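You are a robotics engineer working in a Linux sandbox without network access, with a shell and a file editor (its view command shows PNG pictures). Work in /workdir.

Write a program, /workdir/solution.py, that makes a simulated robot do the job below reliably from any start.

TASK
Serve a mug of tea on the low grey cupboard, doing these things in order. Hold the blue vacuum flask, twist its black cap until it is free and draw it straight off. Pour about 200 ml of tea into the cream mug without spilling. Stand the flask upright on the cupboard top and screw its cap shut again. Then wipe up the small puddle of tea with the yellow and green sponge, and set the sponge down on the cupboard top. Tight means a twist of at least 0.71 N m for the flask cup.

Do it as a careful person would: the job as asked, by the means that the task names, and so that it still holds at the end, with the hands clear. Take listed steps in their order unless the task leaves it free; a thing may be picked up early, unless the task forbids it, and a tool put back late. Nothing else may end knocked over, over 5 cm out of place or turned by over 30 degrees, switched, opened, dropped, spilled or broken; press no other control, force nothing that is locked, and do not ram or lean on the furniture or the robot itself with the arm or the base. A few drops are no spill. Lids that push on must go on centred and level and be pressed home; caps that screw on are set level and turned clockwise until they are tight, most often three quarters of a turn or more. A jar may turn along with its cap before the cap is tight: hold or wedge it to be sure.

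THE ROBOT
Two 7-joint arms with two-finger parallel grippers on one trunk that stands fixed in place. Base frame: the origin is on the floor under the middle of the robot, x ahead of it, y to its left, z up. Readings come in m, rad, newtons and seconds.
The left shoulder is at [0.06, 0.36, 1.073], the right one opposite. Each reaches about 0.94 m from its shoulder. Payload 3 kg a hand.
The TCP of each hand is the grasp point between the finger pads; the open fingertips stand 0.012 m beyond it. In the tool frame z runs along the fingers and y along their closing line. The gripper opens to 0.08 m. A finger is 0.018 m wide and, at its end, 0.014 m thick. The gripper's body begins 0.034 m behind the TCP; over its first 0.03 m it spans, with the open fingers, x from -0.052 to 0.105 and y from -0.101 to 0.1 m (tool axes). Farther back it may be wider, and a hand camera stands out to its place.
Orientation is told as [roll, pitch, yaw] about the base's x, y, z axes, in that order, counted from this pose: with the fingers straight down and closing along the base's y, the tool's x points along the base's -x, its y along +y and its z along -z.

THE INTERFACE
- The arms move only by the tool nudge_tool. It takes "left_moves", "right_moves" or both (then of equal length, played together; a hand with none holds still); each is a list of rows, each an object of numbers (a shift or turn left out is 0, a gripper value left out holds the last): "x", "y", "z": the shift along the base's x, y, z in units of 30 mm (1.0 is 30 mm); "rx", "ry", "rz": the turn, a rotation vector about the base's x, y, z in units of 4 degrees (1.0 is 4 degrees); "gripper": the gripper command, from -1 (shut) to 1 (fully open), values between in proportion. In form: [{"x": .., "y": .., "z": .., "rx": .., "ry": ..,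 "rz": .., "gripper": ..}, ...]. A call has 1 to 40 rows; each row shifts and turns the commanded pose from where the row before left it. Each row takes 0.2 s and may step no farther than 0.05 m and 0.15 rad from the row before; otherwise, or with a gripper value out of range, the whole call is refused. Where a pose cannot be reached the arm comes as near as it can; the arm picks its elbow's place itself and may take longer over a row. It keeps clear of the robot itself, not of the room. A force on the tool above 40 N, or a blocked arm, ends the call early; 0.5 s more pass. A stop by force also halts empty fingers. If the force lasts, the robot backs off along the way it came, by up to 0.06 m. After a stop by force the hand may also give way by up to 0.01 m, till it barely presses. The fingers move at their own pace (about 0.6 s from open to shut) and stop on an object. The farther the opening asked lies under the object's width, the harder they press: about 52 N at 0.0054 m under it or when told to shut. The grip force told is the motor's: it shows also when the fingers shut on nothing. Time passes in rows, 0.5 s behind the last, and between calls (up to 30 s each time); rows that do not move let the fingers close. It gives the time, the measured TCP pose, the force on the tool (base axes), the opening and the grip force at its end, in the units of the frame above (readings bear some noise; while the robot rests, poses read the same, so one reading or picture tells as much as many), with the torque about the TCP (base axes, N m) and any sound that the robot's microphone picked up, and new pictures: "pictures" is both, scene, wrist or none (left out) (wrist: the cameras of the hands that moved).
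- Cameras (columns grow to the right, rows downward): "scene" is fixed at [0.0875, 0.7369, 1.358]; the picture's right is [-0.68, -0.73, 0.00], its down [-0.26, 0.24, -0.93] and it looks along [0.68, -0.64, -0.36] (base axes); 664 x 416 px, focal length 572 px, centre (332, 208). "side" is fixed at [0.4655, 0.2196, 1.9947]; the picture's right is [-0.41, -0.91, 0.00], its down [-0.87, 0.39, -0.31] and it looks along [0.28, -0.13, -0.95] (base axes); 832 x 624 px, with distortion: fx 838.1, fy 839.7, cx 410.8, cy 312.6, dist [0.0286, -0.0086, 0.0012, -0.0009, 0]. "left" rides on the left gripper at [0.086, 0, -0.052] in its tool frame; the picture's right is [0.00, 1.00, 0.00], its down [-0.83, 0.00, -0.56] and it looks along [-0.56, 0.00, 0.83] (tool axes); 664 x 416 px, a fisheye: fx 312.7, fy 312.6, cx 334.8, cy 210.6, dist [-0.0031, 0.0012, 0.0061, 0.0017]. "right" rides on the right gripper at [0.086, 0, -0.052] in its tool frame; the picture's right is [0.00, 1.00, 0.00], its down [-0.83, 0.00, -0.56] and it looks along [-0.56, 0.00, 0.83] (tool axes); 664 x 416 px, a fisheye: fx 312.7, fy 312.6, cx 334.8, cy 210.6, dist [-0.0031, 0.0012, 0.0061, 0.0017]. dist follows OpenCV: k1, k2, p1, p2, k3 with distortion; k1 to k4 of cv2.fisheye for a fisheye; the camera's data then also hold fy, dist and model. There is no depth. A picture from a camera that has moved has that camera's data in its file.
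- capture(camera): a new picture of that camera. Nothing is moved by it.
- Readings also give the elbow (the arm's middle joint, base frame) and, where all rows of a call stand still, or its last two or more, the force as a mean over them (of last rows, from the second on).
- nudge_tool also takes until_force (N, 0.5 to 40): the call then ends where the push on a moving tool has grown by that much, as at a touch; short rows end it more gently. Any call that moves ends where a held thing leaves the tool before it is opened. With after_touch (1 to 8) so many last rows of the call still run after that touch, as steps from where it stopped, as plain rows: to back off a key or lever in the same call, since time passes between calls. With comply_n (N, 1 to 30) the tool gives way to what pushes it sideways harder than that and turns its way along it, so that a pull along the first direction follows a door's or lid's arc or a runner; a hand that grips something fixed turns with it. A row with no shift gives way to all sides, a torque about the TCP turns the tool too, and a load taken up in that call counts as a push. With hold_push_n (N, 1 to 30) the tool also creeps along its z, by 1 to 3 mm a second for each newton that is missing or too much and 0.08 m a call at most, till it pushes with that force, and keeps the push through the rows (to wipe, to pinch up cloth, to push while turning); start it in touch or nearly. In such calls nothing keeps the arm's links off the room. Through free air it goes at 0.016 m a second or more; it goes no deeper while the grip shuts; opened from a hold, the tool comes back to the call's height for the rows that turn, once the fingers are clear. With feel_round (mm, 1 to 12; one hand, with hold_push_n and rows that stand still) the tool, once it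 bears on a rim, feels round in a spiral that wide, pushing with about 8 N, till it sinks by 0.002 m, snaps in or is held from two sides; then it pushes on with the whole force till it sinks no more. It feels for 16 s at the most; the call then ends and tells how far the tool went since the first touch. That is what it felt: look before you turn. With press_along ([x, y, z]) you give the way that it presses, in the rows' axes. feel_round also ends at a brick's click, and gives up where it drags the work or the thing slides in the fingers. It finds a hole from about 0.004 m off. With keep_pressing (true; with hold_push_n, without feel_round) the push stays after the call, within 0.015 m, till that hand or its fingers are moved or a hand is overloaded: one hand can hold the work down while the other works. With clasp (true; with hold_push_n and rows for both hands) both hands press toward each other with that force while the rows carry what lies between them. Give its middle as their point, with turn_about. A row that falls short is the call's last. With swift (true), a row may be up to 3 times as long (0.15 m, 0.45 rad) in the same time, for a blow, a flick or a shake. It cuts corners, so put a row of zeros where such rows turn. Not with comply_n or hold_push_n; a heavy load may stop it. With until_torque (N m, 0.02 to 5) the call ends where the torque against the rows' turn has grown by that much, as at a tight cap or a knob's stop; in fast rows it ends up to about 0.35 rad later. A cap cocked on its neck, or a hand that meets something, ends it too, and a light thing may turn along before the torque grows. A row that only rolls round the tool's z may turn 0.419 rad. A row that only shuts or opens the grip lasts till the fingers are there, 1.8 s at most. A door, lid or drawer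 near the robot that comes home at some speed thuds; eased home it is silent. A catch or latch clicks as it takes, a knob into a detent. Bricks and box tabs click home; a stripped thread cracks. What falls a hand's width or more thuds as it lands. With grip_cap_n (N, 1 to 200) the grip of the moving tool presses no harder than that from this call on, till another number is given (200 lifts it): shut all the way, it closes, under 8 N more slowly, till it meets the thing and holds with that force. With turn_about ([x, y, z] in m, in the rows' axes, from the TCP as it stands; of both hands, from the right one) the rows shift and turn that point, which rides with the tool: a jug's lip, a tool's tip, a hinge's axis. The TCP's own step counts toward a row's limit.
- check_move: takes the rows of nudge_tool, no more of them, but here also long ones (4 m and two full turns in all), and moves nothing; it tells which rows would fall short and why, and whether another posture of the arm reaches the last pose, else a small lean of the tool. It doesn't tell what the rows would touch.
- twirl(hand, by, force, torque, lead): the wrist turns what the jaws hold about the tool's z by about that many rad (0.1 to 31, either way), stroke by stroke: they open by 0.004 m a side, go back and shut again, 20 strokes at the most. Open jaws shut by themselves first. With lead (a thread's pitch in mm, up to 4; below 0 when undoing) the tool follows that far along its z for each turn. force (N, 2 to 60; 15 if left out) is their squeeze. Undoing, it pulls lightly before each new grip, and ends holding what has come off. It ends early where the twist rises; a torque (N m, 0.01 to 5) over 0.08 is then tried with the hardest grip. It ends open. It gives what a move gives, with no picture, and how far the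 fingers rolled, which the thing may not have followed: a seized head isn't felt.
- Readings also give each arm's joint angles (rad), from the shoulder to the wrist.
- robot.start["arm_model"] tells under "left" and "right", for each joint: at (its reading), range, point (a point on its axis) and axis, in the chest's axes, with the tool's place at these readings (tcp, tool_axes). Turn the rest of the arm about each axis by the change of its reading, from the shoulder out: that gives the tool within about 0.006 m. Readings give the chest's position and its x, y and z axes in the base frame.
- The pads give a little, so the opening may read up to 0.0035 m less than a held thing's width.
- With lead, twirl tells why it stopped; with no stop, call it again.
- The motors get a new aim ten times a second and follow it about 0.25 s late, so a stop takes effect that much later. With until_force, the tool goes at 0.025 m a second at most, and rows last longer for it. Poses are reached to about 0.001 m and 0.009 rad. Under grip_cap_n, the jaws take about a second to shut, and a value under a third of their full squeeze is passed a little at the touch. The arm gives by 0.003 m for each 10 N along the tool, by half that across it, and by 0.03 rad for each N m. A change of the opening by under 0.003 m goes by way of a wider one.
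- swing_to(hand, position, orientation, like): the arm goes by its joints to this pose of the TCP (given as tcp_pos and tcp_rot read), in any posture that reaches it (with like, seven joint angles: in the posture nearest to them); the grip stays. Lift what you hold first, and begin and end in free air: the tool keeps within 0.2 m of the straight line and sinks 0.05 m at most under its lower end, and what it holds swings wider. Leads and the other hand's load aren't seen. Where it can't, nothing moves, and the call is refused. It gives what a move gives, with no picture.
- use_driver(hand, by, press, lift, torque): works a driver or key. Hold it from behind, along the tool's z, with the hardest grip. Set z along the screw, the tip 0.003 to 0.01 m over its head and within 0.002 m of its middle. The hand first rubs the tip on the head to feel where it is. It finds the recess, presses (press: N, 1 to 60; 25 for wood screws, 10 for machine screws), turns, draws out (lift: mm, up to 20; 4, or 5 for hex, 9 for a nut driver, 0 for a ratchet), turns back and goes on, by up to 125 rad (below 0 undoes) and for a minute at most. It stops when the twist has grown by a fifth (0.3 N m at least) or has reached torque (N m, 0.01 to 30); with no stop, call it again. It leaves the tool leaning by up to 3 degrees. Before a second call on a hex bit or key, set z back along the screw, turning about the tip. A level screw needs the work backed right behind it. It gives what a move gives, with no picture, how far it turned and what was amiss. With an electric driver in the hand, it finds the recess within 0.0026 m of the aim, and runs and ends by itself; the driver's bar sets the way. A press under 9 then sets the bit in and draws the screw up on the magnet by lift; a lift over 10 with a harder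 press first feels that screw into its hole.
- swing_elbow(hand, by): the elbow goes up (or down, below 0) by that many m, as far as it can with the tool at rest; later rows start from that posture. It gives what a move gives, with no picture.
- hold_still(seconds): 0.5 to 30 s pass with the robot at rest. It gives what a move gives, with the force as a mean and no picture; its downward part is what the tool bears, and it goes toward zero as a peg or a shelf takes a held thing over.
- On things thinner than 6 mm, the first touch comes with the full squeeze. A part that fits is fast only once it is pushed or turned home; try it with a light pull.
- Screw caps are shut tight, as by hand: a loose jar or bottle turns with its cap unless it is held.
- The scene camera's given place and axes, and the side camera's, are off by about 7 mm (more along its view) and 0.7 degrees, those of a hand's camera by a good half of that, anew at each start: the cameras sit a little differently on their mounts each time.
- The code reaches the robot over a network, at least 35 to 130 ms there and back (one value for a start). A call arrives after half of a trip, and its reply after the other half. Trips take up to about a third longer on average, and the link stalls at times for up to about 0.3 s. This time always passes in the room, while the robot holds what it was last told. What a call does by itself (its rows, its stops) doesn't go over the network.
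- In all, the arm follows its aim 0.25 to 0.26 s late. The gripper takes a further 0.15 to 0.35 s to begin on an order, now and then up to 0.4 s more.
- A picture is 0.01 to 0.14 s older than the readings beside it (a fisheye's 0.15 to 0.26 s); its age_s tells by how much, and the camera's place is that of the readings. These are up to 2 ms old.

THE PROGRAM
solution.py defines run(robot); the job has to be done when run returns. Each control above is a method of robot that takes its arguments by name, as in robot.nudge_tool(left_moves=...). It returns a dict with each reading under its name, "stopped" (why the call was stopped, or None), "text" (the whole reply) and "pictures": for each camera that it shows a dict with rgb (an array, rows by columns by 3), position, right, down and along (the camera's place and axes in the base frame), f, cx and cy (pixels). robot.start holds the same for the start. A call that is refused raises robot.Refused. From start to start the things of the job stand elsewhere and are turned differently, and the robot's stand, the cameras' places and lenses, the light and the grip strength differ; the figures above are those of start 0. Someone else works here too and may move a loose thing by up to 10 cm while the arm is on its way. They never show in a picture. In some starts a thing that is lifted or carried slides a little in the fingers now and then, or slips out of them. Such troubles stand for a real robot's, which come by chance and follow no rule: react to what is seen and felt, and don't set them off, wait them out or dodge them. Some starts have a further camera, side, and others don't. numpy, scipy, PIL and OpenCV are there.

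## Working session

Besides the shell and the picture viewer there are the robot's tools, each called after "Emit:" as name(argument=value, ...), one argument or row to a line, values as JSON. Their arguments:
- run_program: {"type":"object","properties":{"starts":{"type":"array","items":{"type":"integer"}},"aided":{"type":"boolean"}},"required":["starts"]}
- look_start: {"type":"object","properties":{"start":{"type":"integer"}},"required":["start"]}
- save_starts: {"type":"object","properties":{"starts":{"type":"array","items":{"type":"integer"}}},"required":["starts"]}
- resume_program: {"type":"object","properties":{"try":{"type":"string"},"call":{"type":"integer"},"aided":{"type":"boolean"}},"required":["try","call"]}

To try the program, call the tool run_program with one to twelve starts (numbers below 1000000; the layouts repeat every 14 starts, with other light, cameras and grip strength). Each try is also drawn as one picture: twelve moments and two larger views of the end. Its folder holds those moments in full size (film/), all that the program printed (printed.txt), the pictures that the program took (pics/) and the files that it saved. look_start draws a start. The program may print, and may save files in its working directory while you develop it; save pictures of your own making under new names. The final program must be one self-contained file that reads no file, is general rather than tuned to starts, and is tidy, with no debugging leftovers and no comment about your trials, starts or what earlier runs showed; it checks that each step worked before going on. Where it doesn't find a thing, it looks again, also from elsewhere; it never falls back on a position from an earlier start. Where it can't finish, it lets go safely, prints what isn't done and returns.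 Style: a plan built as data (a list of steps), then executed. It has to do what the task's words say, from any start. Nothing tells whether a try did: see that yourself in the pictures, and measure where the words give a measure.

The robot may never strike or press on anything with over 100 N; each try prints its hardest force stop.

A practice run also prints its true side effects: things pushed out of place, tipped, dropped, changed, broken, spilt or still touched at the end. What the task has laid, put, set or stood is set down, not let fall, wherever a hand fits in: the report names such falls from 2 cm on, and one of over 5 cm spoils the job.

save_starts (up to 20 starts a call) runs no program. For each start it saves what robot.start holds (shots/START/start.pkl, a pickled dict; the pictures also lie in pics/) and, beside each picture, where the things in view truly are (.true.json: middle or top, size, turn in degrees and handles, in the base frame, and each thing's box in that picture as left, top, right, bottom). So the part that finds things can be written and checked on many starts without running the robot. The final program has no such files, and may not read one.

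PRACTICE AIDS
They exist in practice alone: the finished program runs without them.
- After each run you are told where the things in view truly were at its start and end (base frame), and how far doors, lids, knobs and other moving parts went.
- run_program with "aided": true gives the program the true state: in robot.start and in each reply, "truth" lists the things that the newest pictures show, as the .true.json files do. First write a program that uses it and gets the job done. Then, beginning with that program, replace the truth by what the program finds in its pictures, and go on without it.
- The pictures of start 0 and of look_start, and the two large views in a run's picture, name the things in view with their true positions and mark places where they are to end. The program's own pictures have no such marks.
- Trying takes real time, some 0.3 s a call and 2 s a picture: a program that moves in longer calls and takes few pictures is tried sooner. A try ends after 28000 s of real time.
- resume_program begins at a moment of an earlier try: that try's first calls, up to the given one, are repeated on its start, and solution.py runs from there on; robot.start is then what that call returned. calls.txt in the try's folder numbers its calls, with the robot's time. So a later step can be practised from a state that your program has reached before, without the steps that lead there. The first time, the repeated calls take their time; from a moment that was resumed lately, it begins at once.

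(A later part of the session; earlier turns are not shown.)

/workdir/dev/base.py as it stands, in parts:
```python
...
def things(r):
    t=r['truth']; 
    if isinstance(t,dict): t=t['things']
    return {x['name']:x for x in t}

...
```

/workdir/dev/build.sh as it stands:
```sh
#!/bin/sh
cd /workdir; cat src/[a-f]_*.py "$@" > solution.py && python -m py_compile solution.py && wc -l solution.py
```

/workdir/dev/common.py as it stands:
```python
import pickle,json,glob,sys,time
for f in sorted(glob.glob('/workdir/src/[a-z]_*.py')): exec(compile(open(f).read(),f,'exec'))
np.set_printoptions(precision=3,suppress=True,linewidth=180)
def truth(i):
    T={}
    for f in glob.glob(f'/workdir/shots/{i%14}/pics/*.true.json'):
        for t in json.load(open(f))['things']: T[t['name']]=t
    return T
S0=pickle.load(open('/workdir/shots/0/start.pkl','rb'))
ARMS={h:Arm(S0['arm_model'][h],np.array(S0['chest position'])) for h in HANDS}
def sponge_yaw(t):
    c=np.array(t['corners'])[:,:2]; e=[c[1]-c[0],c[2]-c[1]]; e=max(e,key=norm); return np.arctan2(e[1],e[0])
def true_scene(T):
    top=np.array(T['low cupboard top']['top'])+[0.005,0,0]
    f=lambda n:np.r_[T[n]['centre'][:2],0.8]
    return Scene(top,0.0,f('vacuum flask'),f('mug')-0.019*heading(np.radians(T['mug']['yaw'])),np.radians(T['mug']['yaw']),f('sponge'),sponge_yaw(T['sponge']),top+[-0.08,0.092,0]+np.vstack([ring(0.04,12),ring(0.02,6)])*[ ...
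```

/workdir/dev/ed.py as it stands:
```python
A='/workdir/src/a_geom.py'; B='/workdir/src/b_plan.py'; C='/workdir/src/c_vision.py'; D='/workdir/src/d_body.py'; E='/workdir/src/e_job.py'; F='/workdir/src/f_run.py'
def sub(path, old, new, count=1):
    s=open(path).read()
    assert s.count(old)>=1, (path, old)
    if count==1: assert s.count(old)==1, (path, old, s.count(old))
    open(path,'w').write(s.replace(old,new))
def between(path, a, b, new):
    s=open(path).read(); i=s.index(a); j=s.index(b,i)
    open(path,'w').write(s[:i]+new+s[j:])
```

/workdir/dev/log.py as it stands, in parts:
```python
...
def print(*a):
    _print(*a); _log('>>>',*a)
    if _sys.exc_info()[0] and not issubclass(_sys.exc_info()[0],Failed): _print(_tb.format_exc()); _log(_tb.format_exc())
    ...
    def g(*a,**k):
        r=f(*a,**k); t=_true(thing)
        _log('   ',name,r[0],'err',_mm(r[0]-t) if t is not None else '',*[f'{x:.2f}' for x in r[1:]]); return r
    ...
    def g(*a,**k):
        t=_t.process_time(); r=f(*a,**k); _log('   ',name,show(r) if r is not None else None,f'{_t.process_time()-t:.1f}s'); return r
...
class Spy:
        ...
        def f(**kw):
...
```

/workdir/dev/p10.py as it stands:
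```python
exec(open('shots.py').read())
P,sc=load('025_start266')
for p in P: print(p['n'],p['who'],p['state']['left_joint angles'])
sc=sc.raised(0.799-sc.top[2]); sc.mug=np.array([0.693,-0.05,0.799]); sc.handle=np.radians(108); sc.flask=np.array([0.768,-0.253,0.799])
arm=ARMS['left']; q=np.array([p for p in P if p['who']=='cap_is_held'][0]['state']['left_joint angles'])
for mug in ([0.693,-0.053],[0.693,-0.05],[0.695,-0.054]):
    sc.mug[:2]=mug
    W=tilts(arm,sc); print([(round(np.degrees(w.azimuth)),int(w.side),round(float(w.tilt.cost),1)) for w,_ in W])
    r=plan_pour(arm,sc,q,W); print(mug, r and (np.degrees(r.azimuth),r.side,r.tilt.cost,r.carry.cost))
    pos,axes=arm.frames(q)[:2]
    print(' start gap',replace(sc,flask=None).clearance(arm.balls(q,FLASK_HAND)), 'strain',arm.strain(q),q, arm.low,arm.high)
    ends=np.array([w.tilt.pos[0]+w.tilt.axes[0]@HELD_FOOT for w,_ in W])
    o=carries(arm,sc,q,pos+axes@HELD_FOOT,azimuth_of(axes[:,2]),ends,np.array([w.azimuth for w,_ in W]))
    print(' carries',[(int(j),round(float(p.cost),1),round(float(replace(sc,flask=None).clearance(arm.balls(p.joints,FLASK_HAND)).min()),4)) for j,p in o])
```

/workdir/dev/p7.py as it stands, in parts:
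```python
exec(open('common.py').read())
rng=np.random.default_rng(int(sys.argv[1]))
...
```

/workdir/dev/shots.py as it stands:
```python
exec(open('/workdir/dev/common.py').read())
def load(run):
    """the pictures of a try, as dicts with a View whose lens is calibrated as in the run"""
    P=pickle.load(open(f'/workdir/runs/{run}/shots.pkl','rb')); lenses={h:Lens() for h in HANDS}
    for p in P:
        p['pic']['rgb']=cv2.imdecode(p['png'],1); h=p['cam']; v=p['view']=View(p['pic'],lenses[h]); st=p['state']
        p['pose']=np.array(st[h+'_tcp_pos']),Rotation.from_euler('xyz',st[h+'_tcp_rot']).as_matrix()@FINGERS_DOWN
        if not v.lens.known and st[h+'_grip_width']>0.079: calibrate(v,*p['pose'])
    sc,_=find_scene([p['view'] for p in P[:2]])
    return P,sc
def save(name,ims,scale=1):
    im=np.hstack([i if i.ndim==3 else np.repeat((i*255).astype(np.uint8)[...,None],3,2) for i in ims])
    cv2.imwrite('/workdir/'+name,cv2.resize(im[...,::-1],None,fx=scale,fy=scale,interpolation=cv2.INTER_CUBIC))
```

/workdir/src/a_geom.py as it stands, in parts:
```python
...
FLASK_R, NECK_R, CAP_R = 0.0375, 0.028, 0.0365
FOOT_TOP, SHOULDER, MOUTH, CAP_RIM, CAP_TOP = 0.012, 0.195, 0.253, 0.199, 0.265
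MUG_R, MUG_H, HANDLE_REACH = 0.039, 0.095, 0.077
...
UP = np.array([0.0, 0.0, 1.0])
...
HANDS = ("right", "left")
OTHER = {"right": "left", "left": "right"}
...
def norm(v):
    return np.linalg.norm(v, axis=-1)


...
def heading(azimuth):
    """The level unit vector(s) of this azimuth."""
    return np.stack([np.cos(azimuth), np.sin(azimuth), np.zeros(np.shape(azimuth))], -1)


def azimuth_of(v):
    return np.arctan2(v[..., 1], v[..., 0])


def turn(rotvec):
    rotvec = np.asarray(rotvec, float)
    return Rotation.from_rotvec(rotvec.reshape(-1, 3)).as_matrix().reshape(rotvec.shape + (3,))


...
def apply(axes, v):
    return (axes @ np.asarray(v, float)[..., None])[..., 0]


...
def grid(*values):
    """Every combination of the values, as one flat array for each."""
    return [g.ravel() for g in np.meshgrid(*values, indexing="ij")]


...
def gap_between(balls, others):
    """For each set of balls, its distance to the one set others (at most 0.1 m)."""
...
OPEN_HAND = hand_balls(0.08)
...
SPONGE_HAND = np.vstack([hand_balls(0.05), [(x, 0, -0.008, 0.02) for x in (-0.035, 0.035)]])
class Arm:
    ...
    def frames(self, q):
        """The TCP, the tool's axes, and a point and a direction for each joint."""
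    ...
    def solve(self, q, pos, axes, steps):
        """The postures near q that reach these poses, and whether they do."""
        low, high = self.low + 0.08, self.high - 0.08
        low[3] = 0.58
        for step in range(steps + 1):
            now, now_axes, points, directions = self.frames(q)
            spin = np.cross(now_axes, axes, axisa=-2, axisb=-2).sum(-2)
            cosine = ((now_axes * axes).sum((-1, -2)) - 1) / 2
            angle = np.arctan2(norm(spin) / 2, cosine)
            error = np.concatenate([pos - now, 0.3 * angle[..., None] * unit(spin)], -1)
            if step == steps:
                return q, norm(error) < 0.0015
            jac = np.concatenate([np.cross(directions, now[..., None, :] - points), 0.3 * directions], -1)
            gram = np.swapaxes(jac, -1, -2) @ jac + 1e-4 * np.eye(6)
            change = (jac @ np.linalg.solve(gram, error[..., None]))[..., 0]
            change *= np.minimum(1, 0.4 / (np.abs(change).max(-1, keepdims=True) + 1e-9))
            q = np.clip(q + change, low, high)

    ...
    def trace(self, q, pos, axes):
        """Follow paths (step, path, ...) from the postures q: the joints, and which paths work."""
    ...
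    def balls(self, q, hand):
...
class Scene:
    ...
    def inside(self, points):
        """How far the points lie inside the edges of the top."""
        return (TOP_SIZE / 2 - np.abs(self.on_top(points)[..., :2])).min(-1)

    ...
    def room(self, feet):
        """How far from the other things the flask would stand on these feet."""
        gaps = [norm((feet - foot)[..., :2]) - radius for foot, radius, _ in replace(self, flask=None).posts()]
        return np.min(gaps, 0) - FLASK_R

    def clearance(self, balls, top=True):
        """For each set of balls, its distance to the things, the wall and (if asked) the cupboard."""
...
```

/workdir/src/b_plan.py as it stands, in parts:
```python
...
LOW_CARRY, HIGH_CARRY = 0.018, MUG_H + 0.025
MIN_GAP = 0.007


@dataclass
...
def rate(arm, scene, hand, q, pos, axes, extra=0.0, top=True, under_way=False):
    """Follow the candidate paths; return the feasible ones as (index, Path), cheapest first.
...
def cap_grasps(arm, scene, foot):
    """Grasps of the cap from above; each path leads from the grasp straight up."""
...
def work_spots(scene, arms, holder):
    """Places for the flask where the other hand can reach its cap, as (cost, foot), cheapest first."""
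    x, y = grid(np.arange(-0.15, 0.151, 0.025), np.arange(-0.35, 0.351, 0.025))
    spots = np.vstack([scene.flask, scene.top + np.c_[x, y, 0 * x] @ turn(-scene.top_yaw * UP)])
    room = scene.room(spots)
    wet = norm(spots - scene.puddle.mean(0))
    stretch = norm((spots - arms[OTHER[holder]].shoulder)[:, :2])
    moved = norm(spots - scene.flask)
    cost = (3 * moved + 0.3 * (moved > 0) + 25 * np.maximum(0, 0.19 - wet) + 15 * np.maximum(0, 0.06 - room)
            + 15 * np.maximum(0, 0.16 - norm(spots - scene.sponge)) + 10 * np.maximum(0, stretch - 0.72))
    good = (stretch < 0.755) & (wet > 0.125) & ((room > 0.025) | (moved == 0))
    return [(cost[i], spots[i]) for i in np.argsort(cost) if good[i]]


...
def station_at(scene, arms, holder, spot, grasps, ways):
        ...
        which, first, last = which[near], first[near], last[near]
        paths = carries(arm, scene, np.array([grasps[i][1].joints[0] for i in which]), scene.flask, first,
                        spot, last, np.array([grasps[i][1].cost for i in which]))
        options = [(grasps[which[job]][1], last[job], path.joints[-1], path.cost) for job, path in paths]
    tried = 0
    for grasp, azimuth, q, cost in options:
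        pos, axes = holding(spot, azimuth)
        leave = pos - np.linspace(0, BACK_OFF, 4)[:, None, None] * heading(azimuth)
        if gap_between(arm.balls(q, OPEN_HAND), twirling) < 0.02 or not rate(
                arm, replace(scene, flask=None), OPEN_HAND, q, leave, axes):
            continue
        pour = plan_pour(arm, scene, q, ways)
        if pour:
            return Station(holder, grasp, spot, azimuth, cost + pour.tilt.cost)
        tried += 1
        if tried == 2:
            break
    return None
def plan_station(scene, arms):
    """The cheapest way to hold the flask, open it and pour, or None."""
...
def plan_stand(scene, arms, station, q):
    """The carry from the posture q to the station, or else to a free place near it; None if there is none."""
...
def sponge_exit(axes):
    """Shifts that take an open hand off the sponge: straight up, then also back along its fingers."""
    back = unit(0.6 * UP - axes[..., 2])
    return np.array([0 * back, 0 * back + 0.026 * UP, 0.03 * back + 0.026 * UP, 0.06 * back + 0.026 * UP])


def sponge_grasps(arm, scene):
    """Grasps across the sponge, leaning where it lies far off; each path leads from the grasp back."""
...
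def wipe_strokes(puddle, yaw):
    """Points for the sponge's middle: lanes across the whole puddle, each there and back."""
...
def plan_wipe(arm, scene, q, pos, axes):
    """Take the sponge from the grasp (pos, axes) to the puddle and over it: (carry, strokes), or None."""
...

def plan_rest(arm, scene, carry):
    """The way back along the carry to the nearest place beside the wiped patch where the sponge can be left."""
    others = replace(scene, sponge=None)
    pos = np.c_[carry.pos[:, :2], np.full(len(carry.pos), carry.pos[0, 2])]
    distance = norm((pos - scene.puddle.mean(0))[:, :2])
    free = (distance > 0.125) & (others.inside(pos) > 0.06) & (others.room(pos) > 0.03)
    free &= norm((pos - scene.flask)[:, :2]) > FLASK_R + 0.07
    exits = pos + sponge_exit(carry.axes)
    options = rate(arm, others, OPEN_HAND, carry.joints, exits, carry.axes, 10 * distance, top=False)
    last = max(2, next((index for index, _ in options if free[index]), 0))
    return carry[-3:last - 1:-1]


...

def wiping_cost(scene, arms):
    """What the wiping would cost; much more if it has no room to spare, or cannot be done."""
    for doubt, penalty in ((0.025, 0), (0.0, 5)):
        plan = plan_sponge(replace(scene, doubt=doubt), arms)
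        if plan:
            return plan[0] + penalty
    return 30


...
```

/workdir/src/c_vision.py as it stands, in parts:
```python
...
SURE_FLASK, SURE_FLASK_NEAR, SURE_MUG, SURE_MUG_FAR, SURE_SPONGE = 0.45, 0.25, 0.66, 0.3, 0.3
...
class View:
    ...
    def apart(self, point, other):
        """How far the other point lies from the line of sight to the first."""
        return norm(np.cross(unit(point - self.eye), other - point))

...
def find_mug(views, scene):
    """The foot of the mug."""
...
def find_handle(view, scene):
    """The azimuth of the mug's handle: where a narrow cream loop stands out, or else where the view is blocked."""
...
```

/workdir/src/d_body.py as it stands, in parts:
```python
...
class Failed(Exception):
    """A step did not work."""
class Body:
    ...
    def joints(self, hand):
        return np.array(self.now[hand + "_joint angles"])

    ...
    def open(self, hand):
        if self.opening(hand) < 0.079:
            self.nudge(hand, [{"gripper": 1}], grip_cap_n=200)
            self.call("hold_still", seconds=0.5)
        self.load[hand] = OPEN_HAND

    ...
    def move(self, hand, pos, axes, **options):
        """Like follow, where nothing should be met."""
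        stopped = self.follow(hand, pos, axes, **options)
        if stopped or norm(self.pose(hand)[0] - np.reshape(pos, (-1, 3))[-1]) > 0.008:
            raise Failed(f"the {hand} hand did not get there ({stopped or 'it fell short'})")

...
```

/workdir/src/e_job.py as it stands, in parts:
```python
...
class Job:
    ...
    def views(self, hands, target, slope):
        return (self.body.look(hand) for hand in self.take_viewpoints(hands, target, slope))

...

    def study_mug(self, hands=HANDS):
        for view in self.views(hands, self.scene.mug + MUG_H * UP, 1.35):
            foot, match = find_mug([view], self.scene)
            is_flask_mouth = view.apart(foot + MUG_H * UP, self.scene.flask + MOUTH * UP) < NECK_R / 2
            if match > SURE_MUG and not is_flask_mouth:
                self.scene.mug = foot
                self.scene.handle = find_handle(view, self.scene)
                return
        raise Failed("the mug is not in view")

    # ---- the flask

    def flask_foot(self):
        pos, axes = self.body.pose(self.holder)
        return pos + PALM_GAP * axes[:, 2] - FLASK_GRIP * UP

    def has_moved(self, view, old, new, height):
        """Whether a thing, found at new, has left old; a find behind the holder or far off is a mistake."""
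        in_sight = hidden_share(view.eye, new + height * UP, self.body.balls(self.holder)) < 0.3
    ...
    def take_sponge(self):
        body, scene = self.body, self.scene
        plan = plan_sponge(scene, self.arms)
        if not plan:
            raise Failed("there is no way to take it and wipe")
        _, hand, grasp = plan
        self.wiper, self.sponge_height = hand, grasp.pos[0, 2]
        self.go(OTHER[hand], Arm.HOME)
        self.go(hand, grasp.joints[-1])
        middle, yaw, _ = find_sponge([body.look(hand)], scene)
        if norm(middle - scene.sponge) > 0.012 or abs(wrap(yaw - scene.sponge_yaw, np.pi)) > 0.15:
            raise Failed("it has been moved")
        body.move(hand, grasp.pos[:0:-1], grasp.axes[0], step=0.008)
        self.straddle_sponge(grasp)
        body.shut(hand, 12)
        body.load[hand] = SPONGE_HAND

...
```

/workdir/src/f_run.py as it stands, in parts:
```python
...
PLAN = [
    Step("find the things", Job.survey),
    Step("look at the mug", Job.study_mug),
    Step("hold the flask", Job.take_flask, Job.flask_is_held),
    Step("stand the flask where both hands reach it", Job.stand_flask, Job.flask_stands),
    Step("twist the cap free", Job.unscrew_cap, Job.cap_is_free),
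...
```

```bash
cd /workdir/dev; cat > e3.py <<'EOF'
from ed import *
sub(A,'''        low, high = self.low + 0.08, self.high - 0.08
        low[3] = 0.58
''','''        low, high = np.broadcast_to(self.low + 0.08, q.shape).copy(), self.high - 0.08
        low[..., 3] = np.minimum(q[..., 3], 0.58)  # an arm that is nearly straight must not stretch any more
''')
between(E,"    def study_mug(","    # ---- the flask",'''    def study_mug(self, hands=HANDS):
        """Find the mug from close by, in one crisp view or in two that agree."""
        finds = []
        for view in self.views(hands, self.scene.mug + MUG_H * UP, 1.35):
            foot, match = find_mug([view], self.scene)
            if view.apart(foot + MUG_H * UP, self.scene.flask + MOUTH * UP) < NECK_R / 2:
                continue  # the flask's open mouth looks much like a mug
            if match > SURE_MUG or any(norm(foot - other) < 0.008 for other in finds):
                self.scene.mug = foot
                self.scene.handle = find_handle(view, self.scene)
                return
            finds.append(foot)
        raise Failed("the mug is not in view")

''')
EOF
python e3.py; python p10.py | tail -12 | cut -c1-200; cat p7.py
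cat > p11.py <<'EOF'
exec(open('common.py').read())
rng=np.random.default_rng(int(sys.argv[1]))
for i in map(int,sys.argv[3:]):
  out=''
  for k in range(int(sys.argv[2])):
    tr=true_scene(truth(i)); n=lambda s:np.r_[rng.normal(size=2)*s,0]
    tr=replace(tr,top=tr.top+n(.005),mug=tr.mug+n(.002),flask=tr.flask+n(.003))
    st=plan_station(tr,ARMS); arm=ARMS[st.holder]
    q=st.grasp.joints[0]; q0=q
    if norm(tr.flask-st.spot)>0.016: q=plan_stand(tr,ARMS,st,q).joints[-1]
    c=cap_grasps(ARMS[OTHER[st.holder]],tr,st.spot)[0]
    out+=f" | {st.holder[0]} {st.spot[:2].round(2)} az{np.degrees(st.azimuth):.0f} q4 {q0[3]:.2f} {q[3]:.2f} q6 {q[5]:.2f} cap{c.joints[:,3].min():.2f} c{st.cost:.1f}"
  print(i,out,flush=True)
EOF
python p11.py 1 3 0 1 2 3 4 5 6 > a.txt & python p11.py 1 3 7 8 9 10 11 12 13 > b.txt; wait; cat a.txt b.txt
```

```text
[(-90, -1, 1.1), (-75, -1, 1.2), (-60, -1, 1.5), (-15, -1, 1.6), (-105, -1, 1.6), (75, 1, 2.0), (-120, -1, 2.5), (-135, -1, 2.6), (-45, 1, 3.1)]
[0.693, -0.053] (np.float64(-90.0), np.int64(-1), np.float64(3.1364303833977516), np.float64(2.065327250406972))
 start gap 0.01640031326667777 strain 1.0132701359153269 [ 0.649  1.346  0.166  0.532  2.119  0.431 -2.34 ] [-2.862 -1.728 -2.862  0.105 -2.862 -0.576 -3.648] [2.862 1.728 2.862 3.037 2.862 3.124 2.07
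 carries [(2, 1.8, 0.0164), (1, 2.0, 0.0164), (6, 2.1, 0.0164), (0, 2.1, 0.0164), (4, 2.1, 0.0164), (8, 3.8, 0.0164), (7, 4.3, 0.0145)]
[(-90, -1, 1.1), (-75, -1, 1.2), (-60, -1, 1.5), (-15, -1, 1.5), (-105, -1, 1.6), (75, 1, 1.9), (-120, -1, 2.5), (-135, -1, 2.6), (-45, 1, 3.1)]
[0.693, -0.05] (np.float64(-90.0), np.int64(-1), np.float64(3.1386607373169544), np.float64(2.0676031973988453))
 start gap 0.01640031326667777 strain 1.0132701359153269 [ 0.649  1.346  0.166  0.532  2.119  0.431 -2.34 ] [-2.862 -1.728 -2.862  0.105 -2.862 -0.576 -3.648] [2.862 1.728 2.862 3.037 2.862 3.124 2.07
 carries [(2, 1.8, 0.0164), (1, 2.0, 0.0164), (6, 2.1, 0.0164), (0, 2.1, 0.0164), (4, 2.1, 0.0164), (8, 3.8, 0.0164), (7, 4.3, 0.0145)]
[(-90, -1, 1.1), (-75, -1, 1.2), (-60, -1, 1.5), (-15, -1, 1.6), (-105, -1, 1.6), (75, 1, 2.0), (-120, -1, 2.5), (-135, -1, 2.6)]
[0.695, -0.054] (np.float64(-90.0), np.int64(-1), np.float64(3.1278105648741574), np.float64(2.057301483672535))
 start gap 0.01640031326667777 strain 1.0132701359153269 [ 0.649  1.346  0.166  0.532  2.119  0.431 -2.34 ] [-2.862 -1.728 -2.862  0.105 -2.862 -0.576 -3.648] [2.862 1.728 2.862 3.037 2.862 3.124 2.07
 carries [(2, 1.7, 0.0164), (1, 2.0, 0.0164), (6, 2.0, 0.0164), (0, 2.1, 0.0164), (4, 2.1, 0.0164), (7, 4.2, 0.0145)]
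exec(open('common.py').read())
rng=np.random.default_rng(int(sys.argv[1]))
for i in map(int,sys.argv[3:]):
    out=[]; t=time.process_time()
    for k in range(int(sys.argv[2])):
        tr=true_scene(truth(i)); sc=tr; n=lambda s:np.r_[rng.normal(size=2)*s,0]; z=rng.normal()*.005*UP+[-.003,0,0]
        sc=replace(sc,top=sc.top+z+n(.004)+[-.005,0,0],top_yaw=rng.normal()*.008,flask=sc.flask+z+n(.002),mug=sc.mug+z+n(.003),handle=sc.handle+rng.normal()*.06,sponge=sc.sponge+z+n(.003),puddle=sc.puddle+z+n(.003))
        st=plan_station(sc,ARMS)
        if not st: out.append('NONE'); continue
        arm=ARMS[st.holder]; tag=''
        tr=replace(tr,top=tr.top+n(.004)+[-.005,0,0],mug=tr.mug+n(.002),sponge=tr.sponge+n(.002))
        q,_=arm.solve(st.grasp.joints[0],*holding(tr.flask,azimuth_of(st.grasp.axes[0][:,2])),8)
        spot=tr.flask
        if norm((tr.flask-st.spot)[:2])>0.016 or abs(wrap(azimuth_of(st.grasp.axes[0][:,2])-st.azimuth))>0.1:
            p=plan_stand(tr,ARMS,st,q)
            if not p: out.append('NOSTAND'); continue
            if np.ptp(p.pos[:,2])>0.06: tag+='H1'
            q=p.joints[-1]; spot=p.pos[-1]+p.axes[-1]@HELD_FOOT
            if norm((spot-st.spot)[:2])>0.01: tag+='alt'
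        tr=replace(tr,flask=spot)
        if not cap_grasps(ARMS[OTHER[st.holder]],tr,spot): tag+='NOCAP'
        pour=plan_pour(arm,tr,q,tilts(arm,tr)[:10])
        if not pour: out.append('NOPOUR'); continue
        if (pour.carry.pos[:,2].max()>1.04): tag+='H2'
        p=plan_stand(replace(tr,flask=None),ARMS,replace(st,spot=spot),pour.tilt.joints[0])
        if not p: out.append('NOBACK'); continue
        if (p.pos[:,2].max()>1.04): tag+='H3'
        tr=replace(tr,flask=p.pos[-1]+p.axes[-1]@HELD_FOOT+n(.003))
        w=plan_sponge(tr,ARMS)
        if not w: tag+='NOSPONGE'
        elif np.ptp(plan_wipe(ARMS[w[1]],tr,w[2].joints[0],w[2].pos[0],w[2].axes[0])[0].pos[:,2])>0.05: tag+='hs'
        out.append(f'{st.holder[0]}({st.spot[0]:.2f},{st.spot[1]:.2f}){st.cost:.1f}{tag}')
    print(i,*out,f'{(time.process_time()-t)/len(out):.0f}s',flush=True)
0  | l [ 0.7  -0.25] az-75 q4 1.01 1.15 q6 0.79 cap1.54 c5.0 | l [ 0.72 -0.25] az-60 q4 1.03 1.06 q6 0.58 cap1.44 c5.0 | l [ 0.75 -0.23] az-90 q4 1.02 0.62 q6 1.06 cap1.27 c5.7
1  | r [ 0.65 -0.1 ] az90 q4 1.79 1.93 q6 1.53 cap0.86 c4.5 | r [ 0.64 -0.08] az90 q4 1.81 1.96 q6 1.51 cap1.05 c4.4 | r [ 0.66 -0.08] az90 q4 1.80 1.87 q6 1.50 cap0.87 c4.7
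2  | r [ 0.65 -0.08] az90 q4 1.85 1.92 q6 1.50 cap0.98 c3.9 | r [ 0.65 -0.1 ] az90 q4 1.83 1.92 q6 1.54 cap0.79 c3.8 | r [ 0.65 -0.1 ] az90 q4 1.82 1.90 q6 1.52 cap0.83 c3.9
3  | r [ 0.65 -0.11] az90 q4 1.56 1.90 q6 1.54 cap0.71 c4.7 | r [ 0.65 -0.1 ] az90 q4 1.54 1.91 q6 1.53 cap0.84 c4.6 | r [ 0.65 -0.1 ] az90 q4 1.53 1.91 q6 1.53 cap0.85 c4.7
4  | r [ 0.7  -0.05] az90 q4 1.65 1.70 q6 1.46 cap0.72 c3.5 | r [ 0.7 -0. ] az90 q4 1.67 1.64 q6 1.39 cap0.98 c3.7 | r [0.7 0. ] az90 q4 1.64 1.61 q6 1.38 cap0.97 c3.7
5  | r [0.65 0.28] az75 q4 0.97 1.24 q6 0.74 cap1.78 c7.9 | r [ 0.65 -0.07] az60 q4 1.01 2.19 q6 1.17 cap1.01 c7.9 | r [0.67 0.28] az75 q4 1.02 1.13 q6 0.72 cap1.69 c7.9
6  | l [ 0.63 -0.13] az-90 q4 1.70 1.70 q6 1.20 cap1.70 c2.0 | l [ 0.63 -0.13] az-90 q4 1.71 1.71 q6 1.20 cap1.71 c1.9 | l [ 0.64 -0.13] az-90 q4 1.66 1.66 q6 1.19 cap1.68 c2.0
7  | r [ 0.64 -0.07] az90 q4 1.95 1.95 q6 1.49 cap1.09 c1.9 | r [ 0.64 -0.07] az90 q4 1.95 1.95 q6 1.49 cap1.11 c1.9 | r [ 0.64 -0.08] az90 q4 1.96 1.96 q6 1.50 cap1.10 c1.9
8  | l [ 0.75 -0.08] az-90 q4 1.15 1.29 q6 1.29 cap0.90 c7.1 | l [ 0.76 -0.11] az-90 q4 1.16 1.10 q6 1.24 cap0.87 c7.7 | l [ 0.76 -0.11] az-90 q4 1.16 1.12 q6 1.25 cap0.87 c7.3
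9  | l [ 0.72 -0.01] az-105 q4 0.91 1.24 q6 1.44 cap0.80 c5.6 | l [ 0.72 -0.  ] az-105 q4 0.91 1.23 q6 1.58 cap0.74 c5.7 | l [0.7 0. ] az-105 q4 0.89 1.37 q6 1.58 cap0.94 c5.9
10  | r [ 0.65 -0.01] az90 q4 1.84 1.84 q6 1.39 cap1.29 c3.4 | r [ 0.65 -0.05] az90 q4 1.82 1.88 q6 1.46 cap1.14 c3.5 | r [ 0.65 -0.05] az90 q4 1.81 1.88 q6 1.45 cap1.14 c3.5
11  | l [ 0.73 -0.12] az-75 q4 1.46 1.46 q6 1.00 cap1.19 c2.5 | l [ 0.73 -0.12] az-90 q4 1.30 1.30 q6 1.21 cap1.21 c2.6 | l [ 0.73 -0.11] az-75 q4 1.46 1.46 q6 1.01 cap1.16 c2.5
12  | r [ 0.65 -0.02] az90 q4 1.72 1.85 q6 1.42 cap1.22 c2.9 | r [ 0.65 -0.05] az90 q4 1.72 1.89 q6 1.46 cap1.14 c3.0 | r [ 0.65 -0.05] az90 q4 1.74 1.89 q6 1.45 cap1.15 c3.0
13  | r [ 0.66 -0.05] az90 q4 1.68 1.85 q6 1.22 cap1.07 c6.5 | r [ 0.65 -0.1 ] az75 q4 1.69 2.08 q6 1.14 cap0.83 c5.4 | r [ 0.66 -0.06] az0 q4 1.61 2.10 q6 0.72 cap1.04 c6.2
```

```bash
cd /workdir/dev; cat > e4.py <<'EOF'
from ed import *
sub(B,'''        if gap_between(arm.balls(q, OPEN_HAND), twirling) < 0.02 or not rate(
''','''        if q[3] < MIN_BEND or gap_between(arm.balls(q, OPEN_HAND), twirling) < 0.02 or not rate(
''')
sub(B,'''MIN_GAP = 0.007
''','''MIN_GAP = 0.007
MIN_BEND = 0.8  # of the holder's elbow while the cap is worked
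''')
sub(B,'''            + 15 * np.maximum(0, 0.16 - norm(spots - scene.sponge)) + 10 * np.maximum(0, stretch - 0.72))
''','''            + 15 * np.maximum(0, 0.16 - norm(spots - scene.sponge)) + 10 * np.maximum(0, stretch - 0.72)
            + 10 * np.maximum(0, moved - 0.25))
''')
EOF
python e4.py; python p7.py 5 14 0 8 > a.txt & python p7.py 5 14 5 9 > b.txt; wait; cat a.txt b.txt
```

```text
0 l(0.71,-0.25)4.7 l(0.72,-0.25)4.8 l(0.72,-0.25)4.8 l(0.70,-0.25)4.8 l(0.72,-0.25)4.7 l(0.75,-0.23)4.9 l(0.72,-0.25)4.7 l(0.71,-0.24)4.5 l(0.77,-0.15)5.1 l(0.72,-0.25)5.2 l(0.70,-0.25)4.8 l(0.72,-0.25)4.6 l(0.72,-0.25)4.6 l(0.72,-0.25)4.9 6s
8 l(0.74,-0.07)6.9 l(0.76,-0.10)7.6 l(0.75,-0.08)6.9 l(0.74,-0.07)7.1 l(0.74,-0.07)7.0 l(0.75,-0.08)6.9 l(0.74,-0.08)7.0 l(0.75,-0.07)7.1 l(0.75,-0.07)6.8 l(0.74,-0.07)7.3 l(0.77,-0.13)7.1 l(0.76,-0.08)7.9 l(0.75,-0.07)7.1 l(0.74,-0.08)6.8 5s
5 r(0.64,-0.08)8.3 r(0.64,-0.08)7.5 r(0.64,-0.08)7.5 r(0.65,-0.08)7.9 r(0.64,-0.08)7.8 r(0.64,-0.08)7.6 r(0.64,-0.08)7.9 r(0.64,-0.07)8.2 r(0.65,-0.07)8.1NOSPONGE l(0.75,-0.10)7.7 r(0.65,-0.07)7.5 r(0.64,-0.08)7.6 r(0.64,-0.08)7.6 r(0.64,-0.08)7.8 7s
9 l(0.72,0.00)5.6 l(0.73,-0.02)5.6 l(0.70,-0.00)5.9 l(0.72,0.00)5.7 l(0.72,0.00)5.5 l(0.72,-0.00)5.6 l(0.72,-0.01)5.6 l(0.70,0.00)5.9 l(0.70,0.00)5.8 l(0.72,0.00)5.5 l(0.72,-0.00)5.7 l(0.71,-0.00)5.7 l(0.69,0.00)5.8 l(0.72,-0.00)5.5 3s
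```

```bash
cd /workdir/dev; grep -h find_top ../runs/02[0345]_*/log.txt | awk '{print $2,$3,$4,$5,$6,$7}' | head -0
for d in ../runs/017_* ../runs/02[0345]_*; do s=${d#*start}; echo "$((s%14)) $(grep -m1 find_top $d/log.txt | tr -d '[]')"; done > a.txt
cat > p12.py <<'EOF'
exec(open('common.py').read())
E=[]
for l in open('a.txt'):
    w=l.split(); t=np.array(truth(int(w[0]))['low cupboard top']['top']); E.append(np.r_[np.array(list(map(float,w[2:5])))-t,float(w[6])])
E=np.array(E); print('top err mean',E.mean(0),'sd',E.std(0),'min',E.min(0),'max',E.max(0))
rng=np.random.default_rng(1); n=lambda s:np.r_[rng.normal(size=2)*s,0]
spots={5:(0.64,-0.075)}
for i in (5,):
    for k in range(30):
        tr=true_scene(truth(i)); dt=n(.005)+[-.007,0,0]
        tr=replace(tr,top=tr.top+dt,top_yaw=rng.normal()*.008,sponge=tr.sponge+n(.003),sponge_yaw=tr.sponge_yaw+rng.normal()*.03,flask=np.r_[spots[i],.8]+n(.006),puddle=tr.puddle+n(.003))
        G={h:sponge_grasps(ARMS[h],tr) for h in HANDS}
        W={h:[bool(plan_wipe(ARMS[h],tr,g.joints[0],g.pos[0],g.axes[0])) for g in G[h][:8]] for h in HANDS}
        print(i,(dt*1000).round(),tr.sponge[:2],{h[0]:(len(G[h]),''.join('01'[x] for x in W[h])) for h in HANDS},[round(float(g.cost),1) for g in G['left'][:4]],flush=True)
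EOF
python p12.py
```

```text
top err mean [ 0.001  0.001  0.002 -0.002] sd [0.005 0.005 0.006 0.004] min [-0.007 -0.008 -0.022 -0.01 ] max [0.017 0.014 0.01  0.01 ]
5 [-5.  4.  0.] [0.915 0.155] {'r': (0, ''), 'l': (4, '0101')} [1.8, 2.0, 2.1, 2.2]
5 [-7.  3.  0.] [0.919 0.151] {'r': (0, ''), 'l': (3, '001')} [1.9, 2.1, 2.2]
5 [-7. -1.  0.] [0.922 0.144] {'r': (0, ''), 'l': (3, '001')} [2.0, 2.1, 2.4]
5 [ 4. -6.  0.] [0.925 0.154] {'r': (0, ''), 'l': (2, '00')} [2.1, 2.2]
5 [-13.  -3.   0.] [0.916 0.152] {'r': (0, ''), 'l': (3, '001')} [1.9, 2.1, 2.2]
5 [-5. -4.  0.] [0.917 0.155] {'r': (0, ''), 'l': (4, '0101')} [1.8, 2.0, 2.1, 2.3]
5 [-7.  1.  0.] [0.916 0.153] {'r': (0, ''), 'l': (4, '0101')} [1.8, 2.0, 2.1, 2.2]
5 [-1. -1.  0.] [0.921 0.153] {'r': (0, ''), 'l': (3, '001')} [2.0, 2.2, 2.4]
5 [-3.  1.  0.] [0.915 0.155] {'r': (0, ''), 'l': (3, '010')} [1.8, 2.0, 2.1]
5 [-3.  1.  0.] [0.918 0.155] {'r': (0, ''), 'l': (5, '00101')} [1.8, 1.9, 2.0, 2.0]
5 [-10.   4.   0.] [0.921 0.156] {'r': (0, ''), 'l': (3, '001')} [2.0, 2.1, 2.3]
5 [-10.   1.   0.] [0.922 0.152] {'r': (0, ''), 'l': (3, '001')} [2.0, 2.2, 2.4]
5 [ 1. -8.  0.] [0.921 0.16 ] {'r': (0, ''), 'l': (3, '010')} [1.8, 2.0, 2.1]
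5 [-9.  3.  0.] [0.92  0.151] {'r': (0, ''), 'l': (3, '001')} [1.9, 2.1, 2.2]
5 [-12.   7.   0.] [0.919 0.154] {'r': (0, ''), 'l': (3, '001')} [1.9, 2.1, 2.3]
5 [-3. -3.  0.] [0.916 0.151] {'r': (0, ''), 'l': (3, '001')} [1.9, 2.1, 2.2]
5 [-3. -1.  0.] [0.92  0.154] {'r': (0, ''), 'l': (3, '001')} [1.9, 2.1, 2.2]
5 [-7.  1.  0.] [0.92  0.147] {'r': (0, ''), 'l': (3, '001')} [2.0, 2.2, 2.4]
5 [-5.  1.  0.] [0.928 0.155] {'r': (0, ''), 'l': (2, '00')} [2.1, 2.2]
5 [-9.  6.  0.] [0.911 0.152] {'r': (0, ''), 'l': (5, '00110')} [1.7, 1.8, 1.9, 1.9]
5 [ 2. 10.  0.] [0.92 0.15] {'r': (0, ''), 'l': (3, '001')} [1.9, 2.1, 2.2]
5 [-4. -3.  0.] [0.917 0.152] {'r': (0, ''), 'l': (3, '010')} [1.8, 2.0, 2.1]
5 [-8.  4.  0.] [0.919 0.15 ] {'r': (0, ''), 'l': (3, '001')} [1.9, 2.1, 2.2]
5 [-5.  2.  0.] [0.913 0.153] {'r': (0, ''), 'l': (4, '0110')} [1.8, 2.0, 2.0, 2.0]
5 [-7. -1.  0.] [0.914 0.157] {'r': (0, ''), 'l': (5, '00110')} [1.8, 1.9, 2.0, 2.0]
5 [-9. -0.  0.] [0.917 0.154] {'r': (0, ''), 'l': (4, '0011')} [1.8, 2.1, 2.1, 2.4]
5 [-11.   3.   0.] [0.916 0.152] {'r': (0, ''), 'l': (5, '00101')} [1.8, 2.0, 2.0, 2.1]
5 [-10.   2.   0.] [0.928 0.15 ] {'r': (0, ''), 'l': (1, '0')} [2.3]
5 [-3. -2.  0.] [0.92  0.149] {'r': (0, ''), 'l': (3, '001')} [2.0, 2.2, 2.3]
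5 [-11.   5.   0.] [0.921 0.152] {'r': (0, ''), 'l': (3, '001')} [2.0, 2.2, 2.5]
```

```bash
cd /workdir/dev; cat > p13.py <<'EOF'
exec(open('common.py').read())
tr=true_scene(truth(5)); tr=replace(tr,flask=np.array([0.64,-0.075,.8])); print(tr.sponge,np.degrees(tr.sponge_yaw),tr.puddle.mean(0))
arm=ARMS['left']
for dx in (0,0.008):
  sc=replace(tr,sponge=tr.sponge+[dx,0,0])
  for g in sponge_grasps(arm,sc):
    ax=g.axes[0]; print('grasp pos',g.pos[0]-sc.sponge,'z',ax[:,2],'cam az',np.degrees(azimuth_of(-ax[:,0])).round(),'q',g.joints[0],'cost %.1f'%g.cost)
    pos,axes,q=g.pos[0],g.axes[0],g.joints[0]
    offset, now = pos - sc.sponge, arm.frames(q)[0]
    spin, way = grid(np.radians(np.arange(-120, 121, 15.0)), np.arange(1))
    strokes = np.stack([wipe_strokes(sc.puddle, sc.sponge_yaw + s) for s in spin], 1)
    strokes = strokes + apply(turn(np.outer(spin, UP)), offset)
    along = np.r_[0, 0, np.linspace(0, 1, 13), 1, 1][:, None]
    raised = np.r_[0, 0.5, np.ones(13), 0.5, 0][:, None]
    carry = now + along[..., None] * (strokes[0] - now)
    carry[..., 2] += raised * (pos[2] + 0.018 - carry[..., 2])
    spun = np.vstack([along * spin, np.broadcast_to(spin, strokes.shape[:2])])
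    PP,AA=np.vstack([carry, strokes]),turn(spun[..., None] * UP) @ axes
    J,good=arm.trace(q,PP,AA); err=norm(arm.frames(J)[0]-PP)
    print('  good',good.astype(int),'first bad',np.where((err>0.0012).any(0),(err>0.0012).argmax(0),-1))
    o=replace(sc,sponge=None)
    print('  gap',(1000*o.clearance(arm.balls(J,SPONGE_HAND),False).min(0)).astype(int))
    print('  links',(1000*sc.clearance(arm.balls(J,SPONGE_HAND)[...,-11:,:]).min(0)).astype(int))
EOF
python p13.py
```

```text
[0.919 0.152 0.8  ] -140.44033203100554 [0.72  0.092 0.8  ]
grasp pos [0.    0.    0.025] z [ 0.676  0.309 -0.669] cam az -155.0 q [ 0.458  1.357 -0.4    0.782 -0.505  0.511 -1.85 ] cost 1.9
  good [0 0 0 0 0 0 0 0 1 1 1 0 0 0 0 0 0] first bad [12 13 17 18 13 13 15 25 -1 -1 -1 -1 18 18 10  7  6]
  gap [ 42  42  42  42  18   6  -9 -18 -16 -56 -68 -58 -72 -83 -83 -29 -65]
  links [ 29  29  29  19  15  26  29  29  29  20 -14 -57 -52 -83 -83 -70 -69]
grasp pos [-0.012 -0.01   0.025] z [ 0.676  0.309 -0.669] cam az -155.0 q [ 0.42   1.28  -0.258  0.871 -0.749  0.522 -1.722] cost 2.1
  good [0 0 0 0 0 0 0 0 1 1 1 0 0 0 0 0 0] first bad [12 13 20 11 10 11 13 14 -1 -1 -1 -1 18 18  9  7  6]
  gap [ 53  53  53  53  27   9 -11 -26 -31 -60 -69 -67 -71 -86 -80 -40 -68]
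  links [ 32  32  33  16  19  34  36  36  36  11 -25 -61 -80 -91 -80 -82 -84]
grasp pos [-0.012 -0.01   0.025] z [ 0.535  0.244 -0.809] cam az -155.0 q [ 0.499  1.372 -0.478  0.727 -0.034  0.657 -2.194] cost 2.2
  good [0 0 0 0 1 1 1 1 1 1 1 0 0 0 0 0 0] first bad [14 16 -1 -1 -1 -1 -1 -1 -1 -1 -1 -1 18 18 15  8  6]
  gap [ 34  34  34  34  16   2 -13 -21 -17 -56 -49 -68 -73 -61 -95 -72 -64]
  links [ 64  64  64  64  64  64  64  61  40   6 -30 -68 -73 -61 -95 -78 -64]
grasp pos [-0.012 -0.01   0.025] z [ 0.676  0.309 -0.669] cam az -155.0 q [ 0.473  1.352 -0.401  0.788 -0.511  0.519 -1.835] cost 2.2
  good [0 0 0 0 0 0 0 0 1 1 1 0 0 0 0 0 0] first bad [12 13 20 14 12 12 14 25 -1 -1 -1 -1 18 18  9  7  5]
  gap [ 45  45  45  45  25   7 -11 -26 -31 -60 -69 -68 -71 -86 -82 -49 -58]
  links [ 30  30  30  18  19  30  30  30  30  13 -25 -63 -70 -86 -82 -70 -75]
```

```bash
cd /workdir/dev; cat > e5.py <<'EOF'
from ed import *
between(B,"def plan_rest(","def wiping_cost(",'''def sponge_fits(scene, pos):
    """Whether the sponge can be left under these points: on the top, off the wet patch and clear of things."""
    dry = norm((pos - scene.puddle.mean(0))[:, :2]) > 0.125
    clear = (replace(scene, sponge=None).room(pos) > 0.03) & (norm((pos - scene.flask)[:, :2]) > FLASK_R + 0.07)
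    return dry & clear & (scene.inside(pos) > 0.06)


def plan_rest(arm, scene, carry):
    """The way back along the carry to the nearest place beside the wiped patch where the sponge can be left."""
    pos = np.c_[carry.pos[:, :2], np.full(len(carry.pos), carry.pos[0, 2])]
    distance, fits = norm((pos - scene.puddle.mean(0))[:, :2]), sponge_fits(scene, pos)
    options = rate(arm, replace(scene, sponge=None), OPEN_HAND, carry.joints, pos + sponge_exit(carry.axes),
                   carry.axes, 10 * distance, top=False)
    last = max(2, next((index for index, _ in options if fits[index]), 0))
    return carry[-3:last - 1:-1]


def plan_fetch(arm, scene, q):
    """A short carry of the sponge toward the shoulder, where it can be taken in more ways; or None."""
    pos, axes = arm.frames(q)[:2]
    side, length = grid(np.linspace(-1.2, 1.2, 7), [0.05, 0.08])
    shifts = length[:, None] * heading(azimuth_of(arm.shoulder - pos) + side)
    paths = pos + 0.012 * UP + np.linspace(0, 1, 4)[:, None, None] * shifts
    options = rate(arm, replace(scene, sponge=None), SPONGE_HAND, q, paths, axes, 0.3 * np.abs(side) - 10 * length,
                   top=False, under_way=True)
    fits = sponge_fits(scene, pos + shifts)
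    return next((path for index, path in options if fits[index]), None)


def sponge_holds(scene, arms):
    """The best grasps of both hands as (cost, hand, grasp), cheapest first."""
    holds = [(path.cost, hand, path) for hand in HANDS for path in sponge_grasps(arms[hand], scene)[:4]]
    return sorted(holds, key=lambda hold: hold[0])


def plan_sponge(scene, arms):
    """The cost, the hand and the grasp with which the puddle is best wiped, or None."""
    found = []
    for cost, hand, grasp in sponge_holds(scene, arms):
        wipe = plan_wipe(arms[hand], scene, grasp.joints[0], grasp.pos[0], grasp.axes[0])
        if wipe:
            found.append((cost + wipe[0].cost, hand, grasp))
        if len(found) == 2:
            break
    return min(found, key=lambda option: option[0], default=None)


''')
sub(E,'''        plan = plan_sponge(scene, self.arms)
        if not plan:
            raise Failed("there is no way to take it and wipe")
''','''        plan = plan_sponge(scene, self.arms) or next(iter(sponge_holds(scene, self.arms)), None)
        if not plan:
            raise Failed("it is out of reach")
''')
sub(E,'''        if not plan:
            raise Failed("there is no way to the puddle")
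''','''        if not plan:
            nearer = plan_fetch(self.arms[hand], self.scene, body.joints(hand))
            if nearer:
                body.move(hand, nearer.pos, nearer.axes, step=0.01)
            raise Failed("there is no way to the puddle with this hold of the sponge")
''')
EOF
python e5.py; cat > p14.py <<'EOF'
exec(open('common.py').read())
rng=np.random.default_rng(1); n=lambda s:np.r_[rng.normal(size=2)*s,0]
for k in range(12):
    tr=true_scene(truth(5))
    tr=replace(tr,top=tr.top+n(.005)+[-.005,0,0],sponge=tr.sponge+n(.003)+[.005,0,0],flask=np.r_[0.64,-0.075,.8]+n(.006),puddle=tr.puddle+n(.003))
    H=sponge_holds(tr,ARMS); out=f"{tr.sponge[:2]} holds {len(H)} direct {bool(plan_sponge(tr,ARMS))}"
    if H:
        _,h,g=H[0]; f=plan_fetch(ARMS[h],tr,g.joints[0])
        if f:
            t2=replace(tr,sponge=tr.sponge+(f.pos[-1]-f.pos[0])); p=plan_sponge(t2,ARMS)
            out+=f" fetch to {t2.sponge[:2]} then {p and (round(float(p[0]),1),p[1],p[2].axes[0][:,2])}"
    print(out,flush=True)
EOF
python p14.py
cat > wipeonly.py <<'EOF'

# ---- harness: only the sponge steps; the first wipe finds no way
PLAN[:]=PLAN[:2]+PLAN[13:]
_pw=plan_wipe; _once=[]
def plan_wipe(*a):
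    if _sys._getframe(1).f_code.co_name=='wipe' and not _once: _once.append(1); return None
    return _pw(*a)
EOF
cd ..; dev/build.sh dev/log.py dev/wipeonly.py
```

```text
[0.925 0.148] holds 1 direct False fetch to [0.848 0.168] then (1.0, 'left', array([ 0.16 ,  0.132, -0.978]))
[0.924 0.154] holds 3 direct True fetch to [0.846 0.172] then (0.9, 'left', array([ 0.16 ,  0.132, -0.978]))
[0.922 0.151] holds 3 direct True fetch to [0.844 0.17 ] then (0.9, 'left', array([ 0.16 ,  0.132, -0.978]))
[0.923 0.151] holds 2 direct False fetch to [0.846 0.171] then (1.0, 'left', array([ 0.16 ,  0.132, -0.978]))
[0.926 0.154] holds 2 direct False fetch to [0.848 0.173] then (0.8, 'left', array([ 0.16 ,  0.132, -0.978]))
[0.924 0.149] holds 2 direct False fetch to [0.846 0.168] then (1.0, 'left', array([ 0.16 ,  0.132, -0.978]))
[0.925 0.15 ] holds 2 direct False fetch to [0.847 0.168] then (1.0, 'left', array([ 0.16 ,  0.132, -0.978]))
[0.92  0.151] holds 3 direct True fetch to [0.843 0.17 ] then (0.9, 'left', array([ 0.16 ,  0.132, -0.978]))
[0.925 0.154] holds 2 direct False fetch to [0.847 0.173] then (0.9, 'left', array([ 0.16 ,  0.132, -0.978]))
[0.925 0.155] holds 3 direct True fetch to [0.847 0.173] then (0.8, 'left', array([ 0.16 ,  0.132, -0.978]))
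[0.919 0.148] holds 3 direct True fetch to [0.841 0.168] then (0.9, 'left', array([ 0.16 ,  0.132, -0.978]))
[0.927 0.153] holds 1 direct False fetch to [0.849 0.172] then (1.0, 'left', array([ 0.16 ,  0.132, -0.978]))
1960 solution.py
```

Emit:
run_program(
  starts=[285,289],
  aided=true,
)

```text
start 285: the program ran to its end; ended at 128 s after 72 calls; force stops 0; side effects: none; picture: runs/026_start285/film.png
truly, at the start (base frame, m): vacuum flask middle [0.821, -0.056, 0.926], turned -50.0 degrees; mug middle [0.702, -0.196, 0.847], turned 153.0 degrees; low cupboard top top [0.795, 0.0, 0.8], turned -90.0 degrees; sponge middle [0.919, 0.152, 0.816]; flask cup middle [0.821, -0.056, 1.032], turned -50.0 degrees
truly, at the end (base frame, m): vacuum flask middle [0.821, -0.056, 0.926], turned -50.0 degrees; mug middle [0.702, -0.196, 0.847], turned 153.0 degrees; low cupboard top top [0.795, 0.0, 0.8], turned -90.0 degrees; sponge middle [0.829, 0.162, 0.816]
truly, parts that move: left low cupboard door turns from 0 (shut) to 108 (open) degrees: 0 at the start, 0 to 0 on the way, 0 at the end
could not wipe the puddle: there is no way to the puddle with this hold of the sponge
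done
END calls 72 sim 128s real 301s

start 289: the program ran to its end; ended at 119 s after 66 calls; force stops 0; side effects: none; picture: runs/026_start289/film.png
truly, at the start (base frame, m): vacuum flask middle [0.915, 0.038, 0.926], turned -87.0 degrees; mug middle [0.681, -0.111, 0.847], turned 126.0 degrees; low cupboard top top [0.795, 0.1, 0.8], turned -90.0 degrees; sponge middle [0.861, 0.215, 0.816]
truly, at the end (base frame, m): vacuum flask middle [0.915, 0.038, 0.926], turned -87.0 degrees; mug middle [0.681, -0.111, 0.847], turned 126.0 degrees; low cupboard top top [0.795, 0.1, 0.8], turned -90.0 degrees; sponge middle [0.815, 0.282, 0.816]
truly, parts that move: left low cupboard door turns from 0 (shut) to 108 (open) degrees: 0 at the start, 0 to 0 on the way, 0 at the end
could not wipe the puddle: there is no way to the puddle with this hold of the sponge
done
END calls 66 sim 119s real 289s
```

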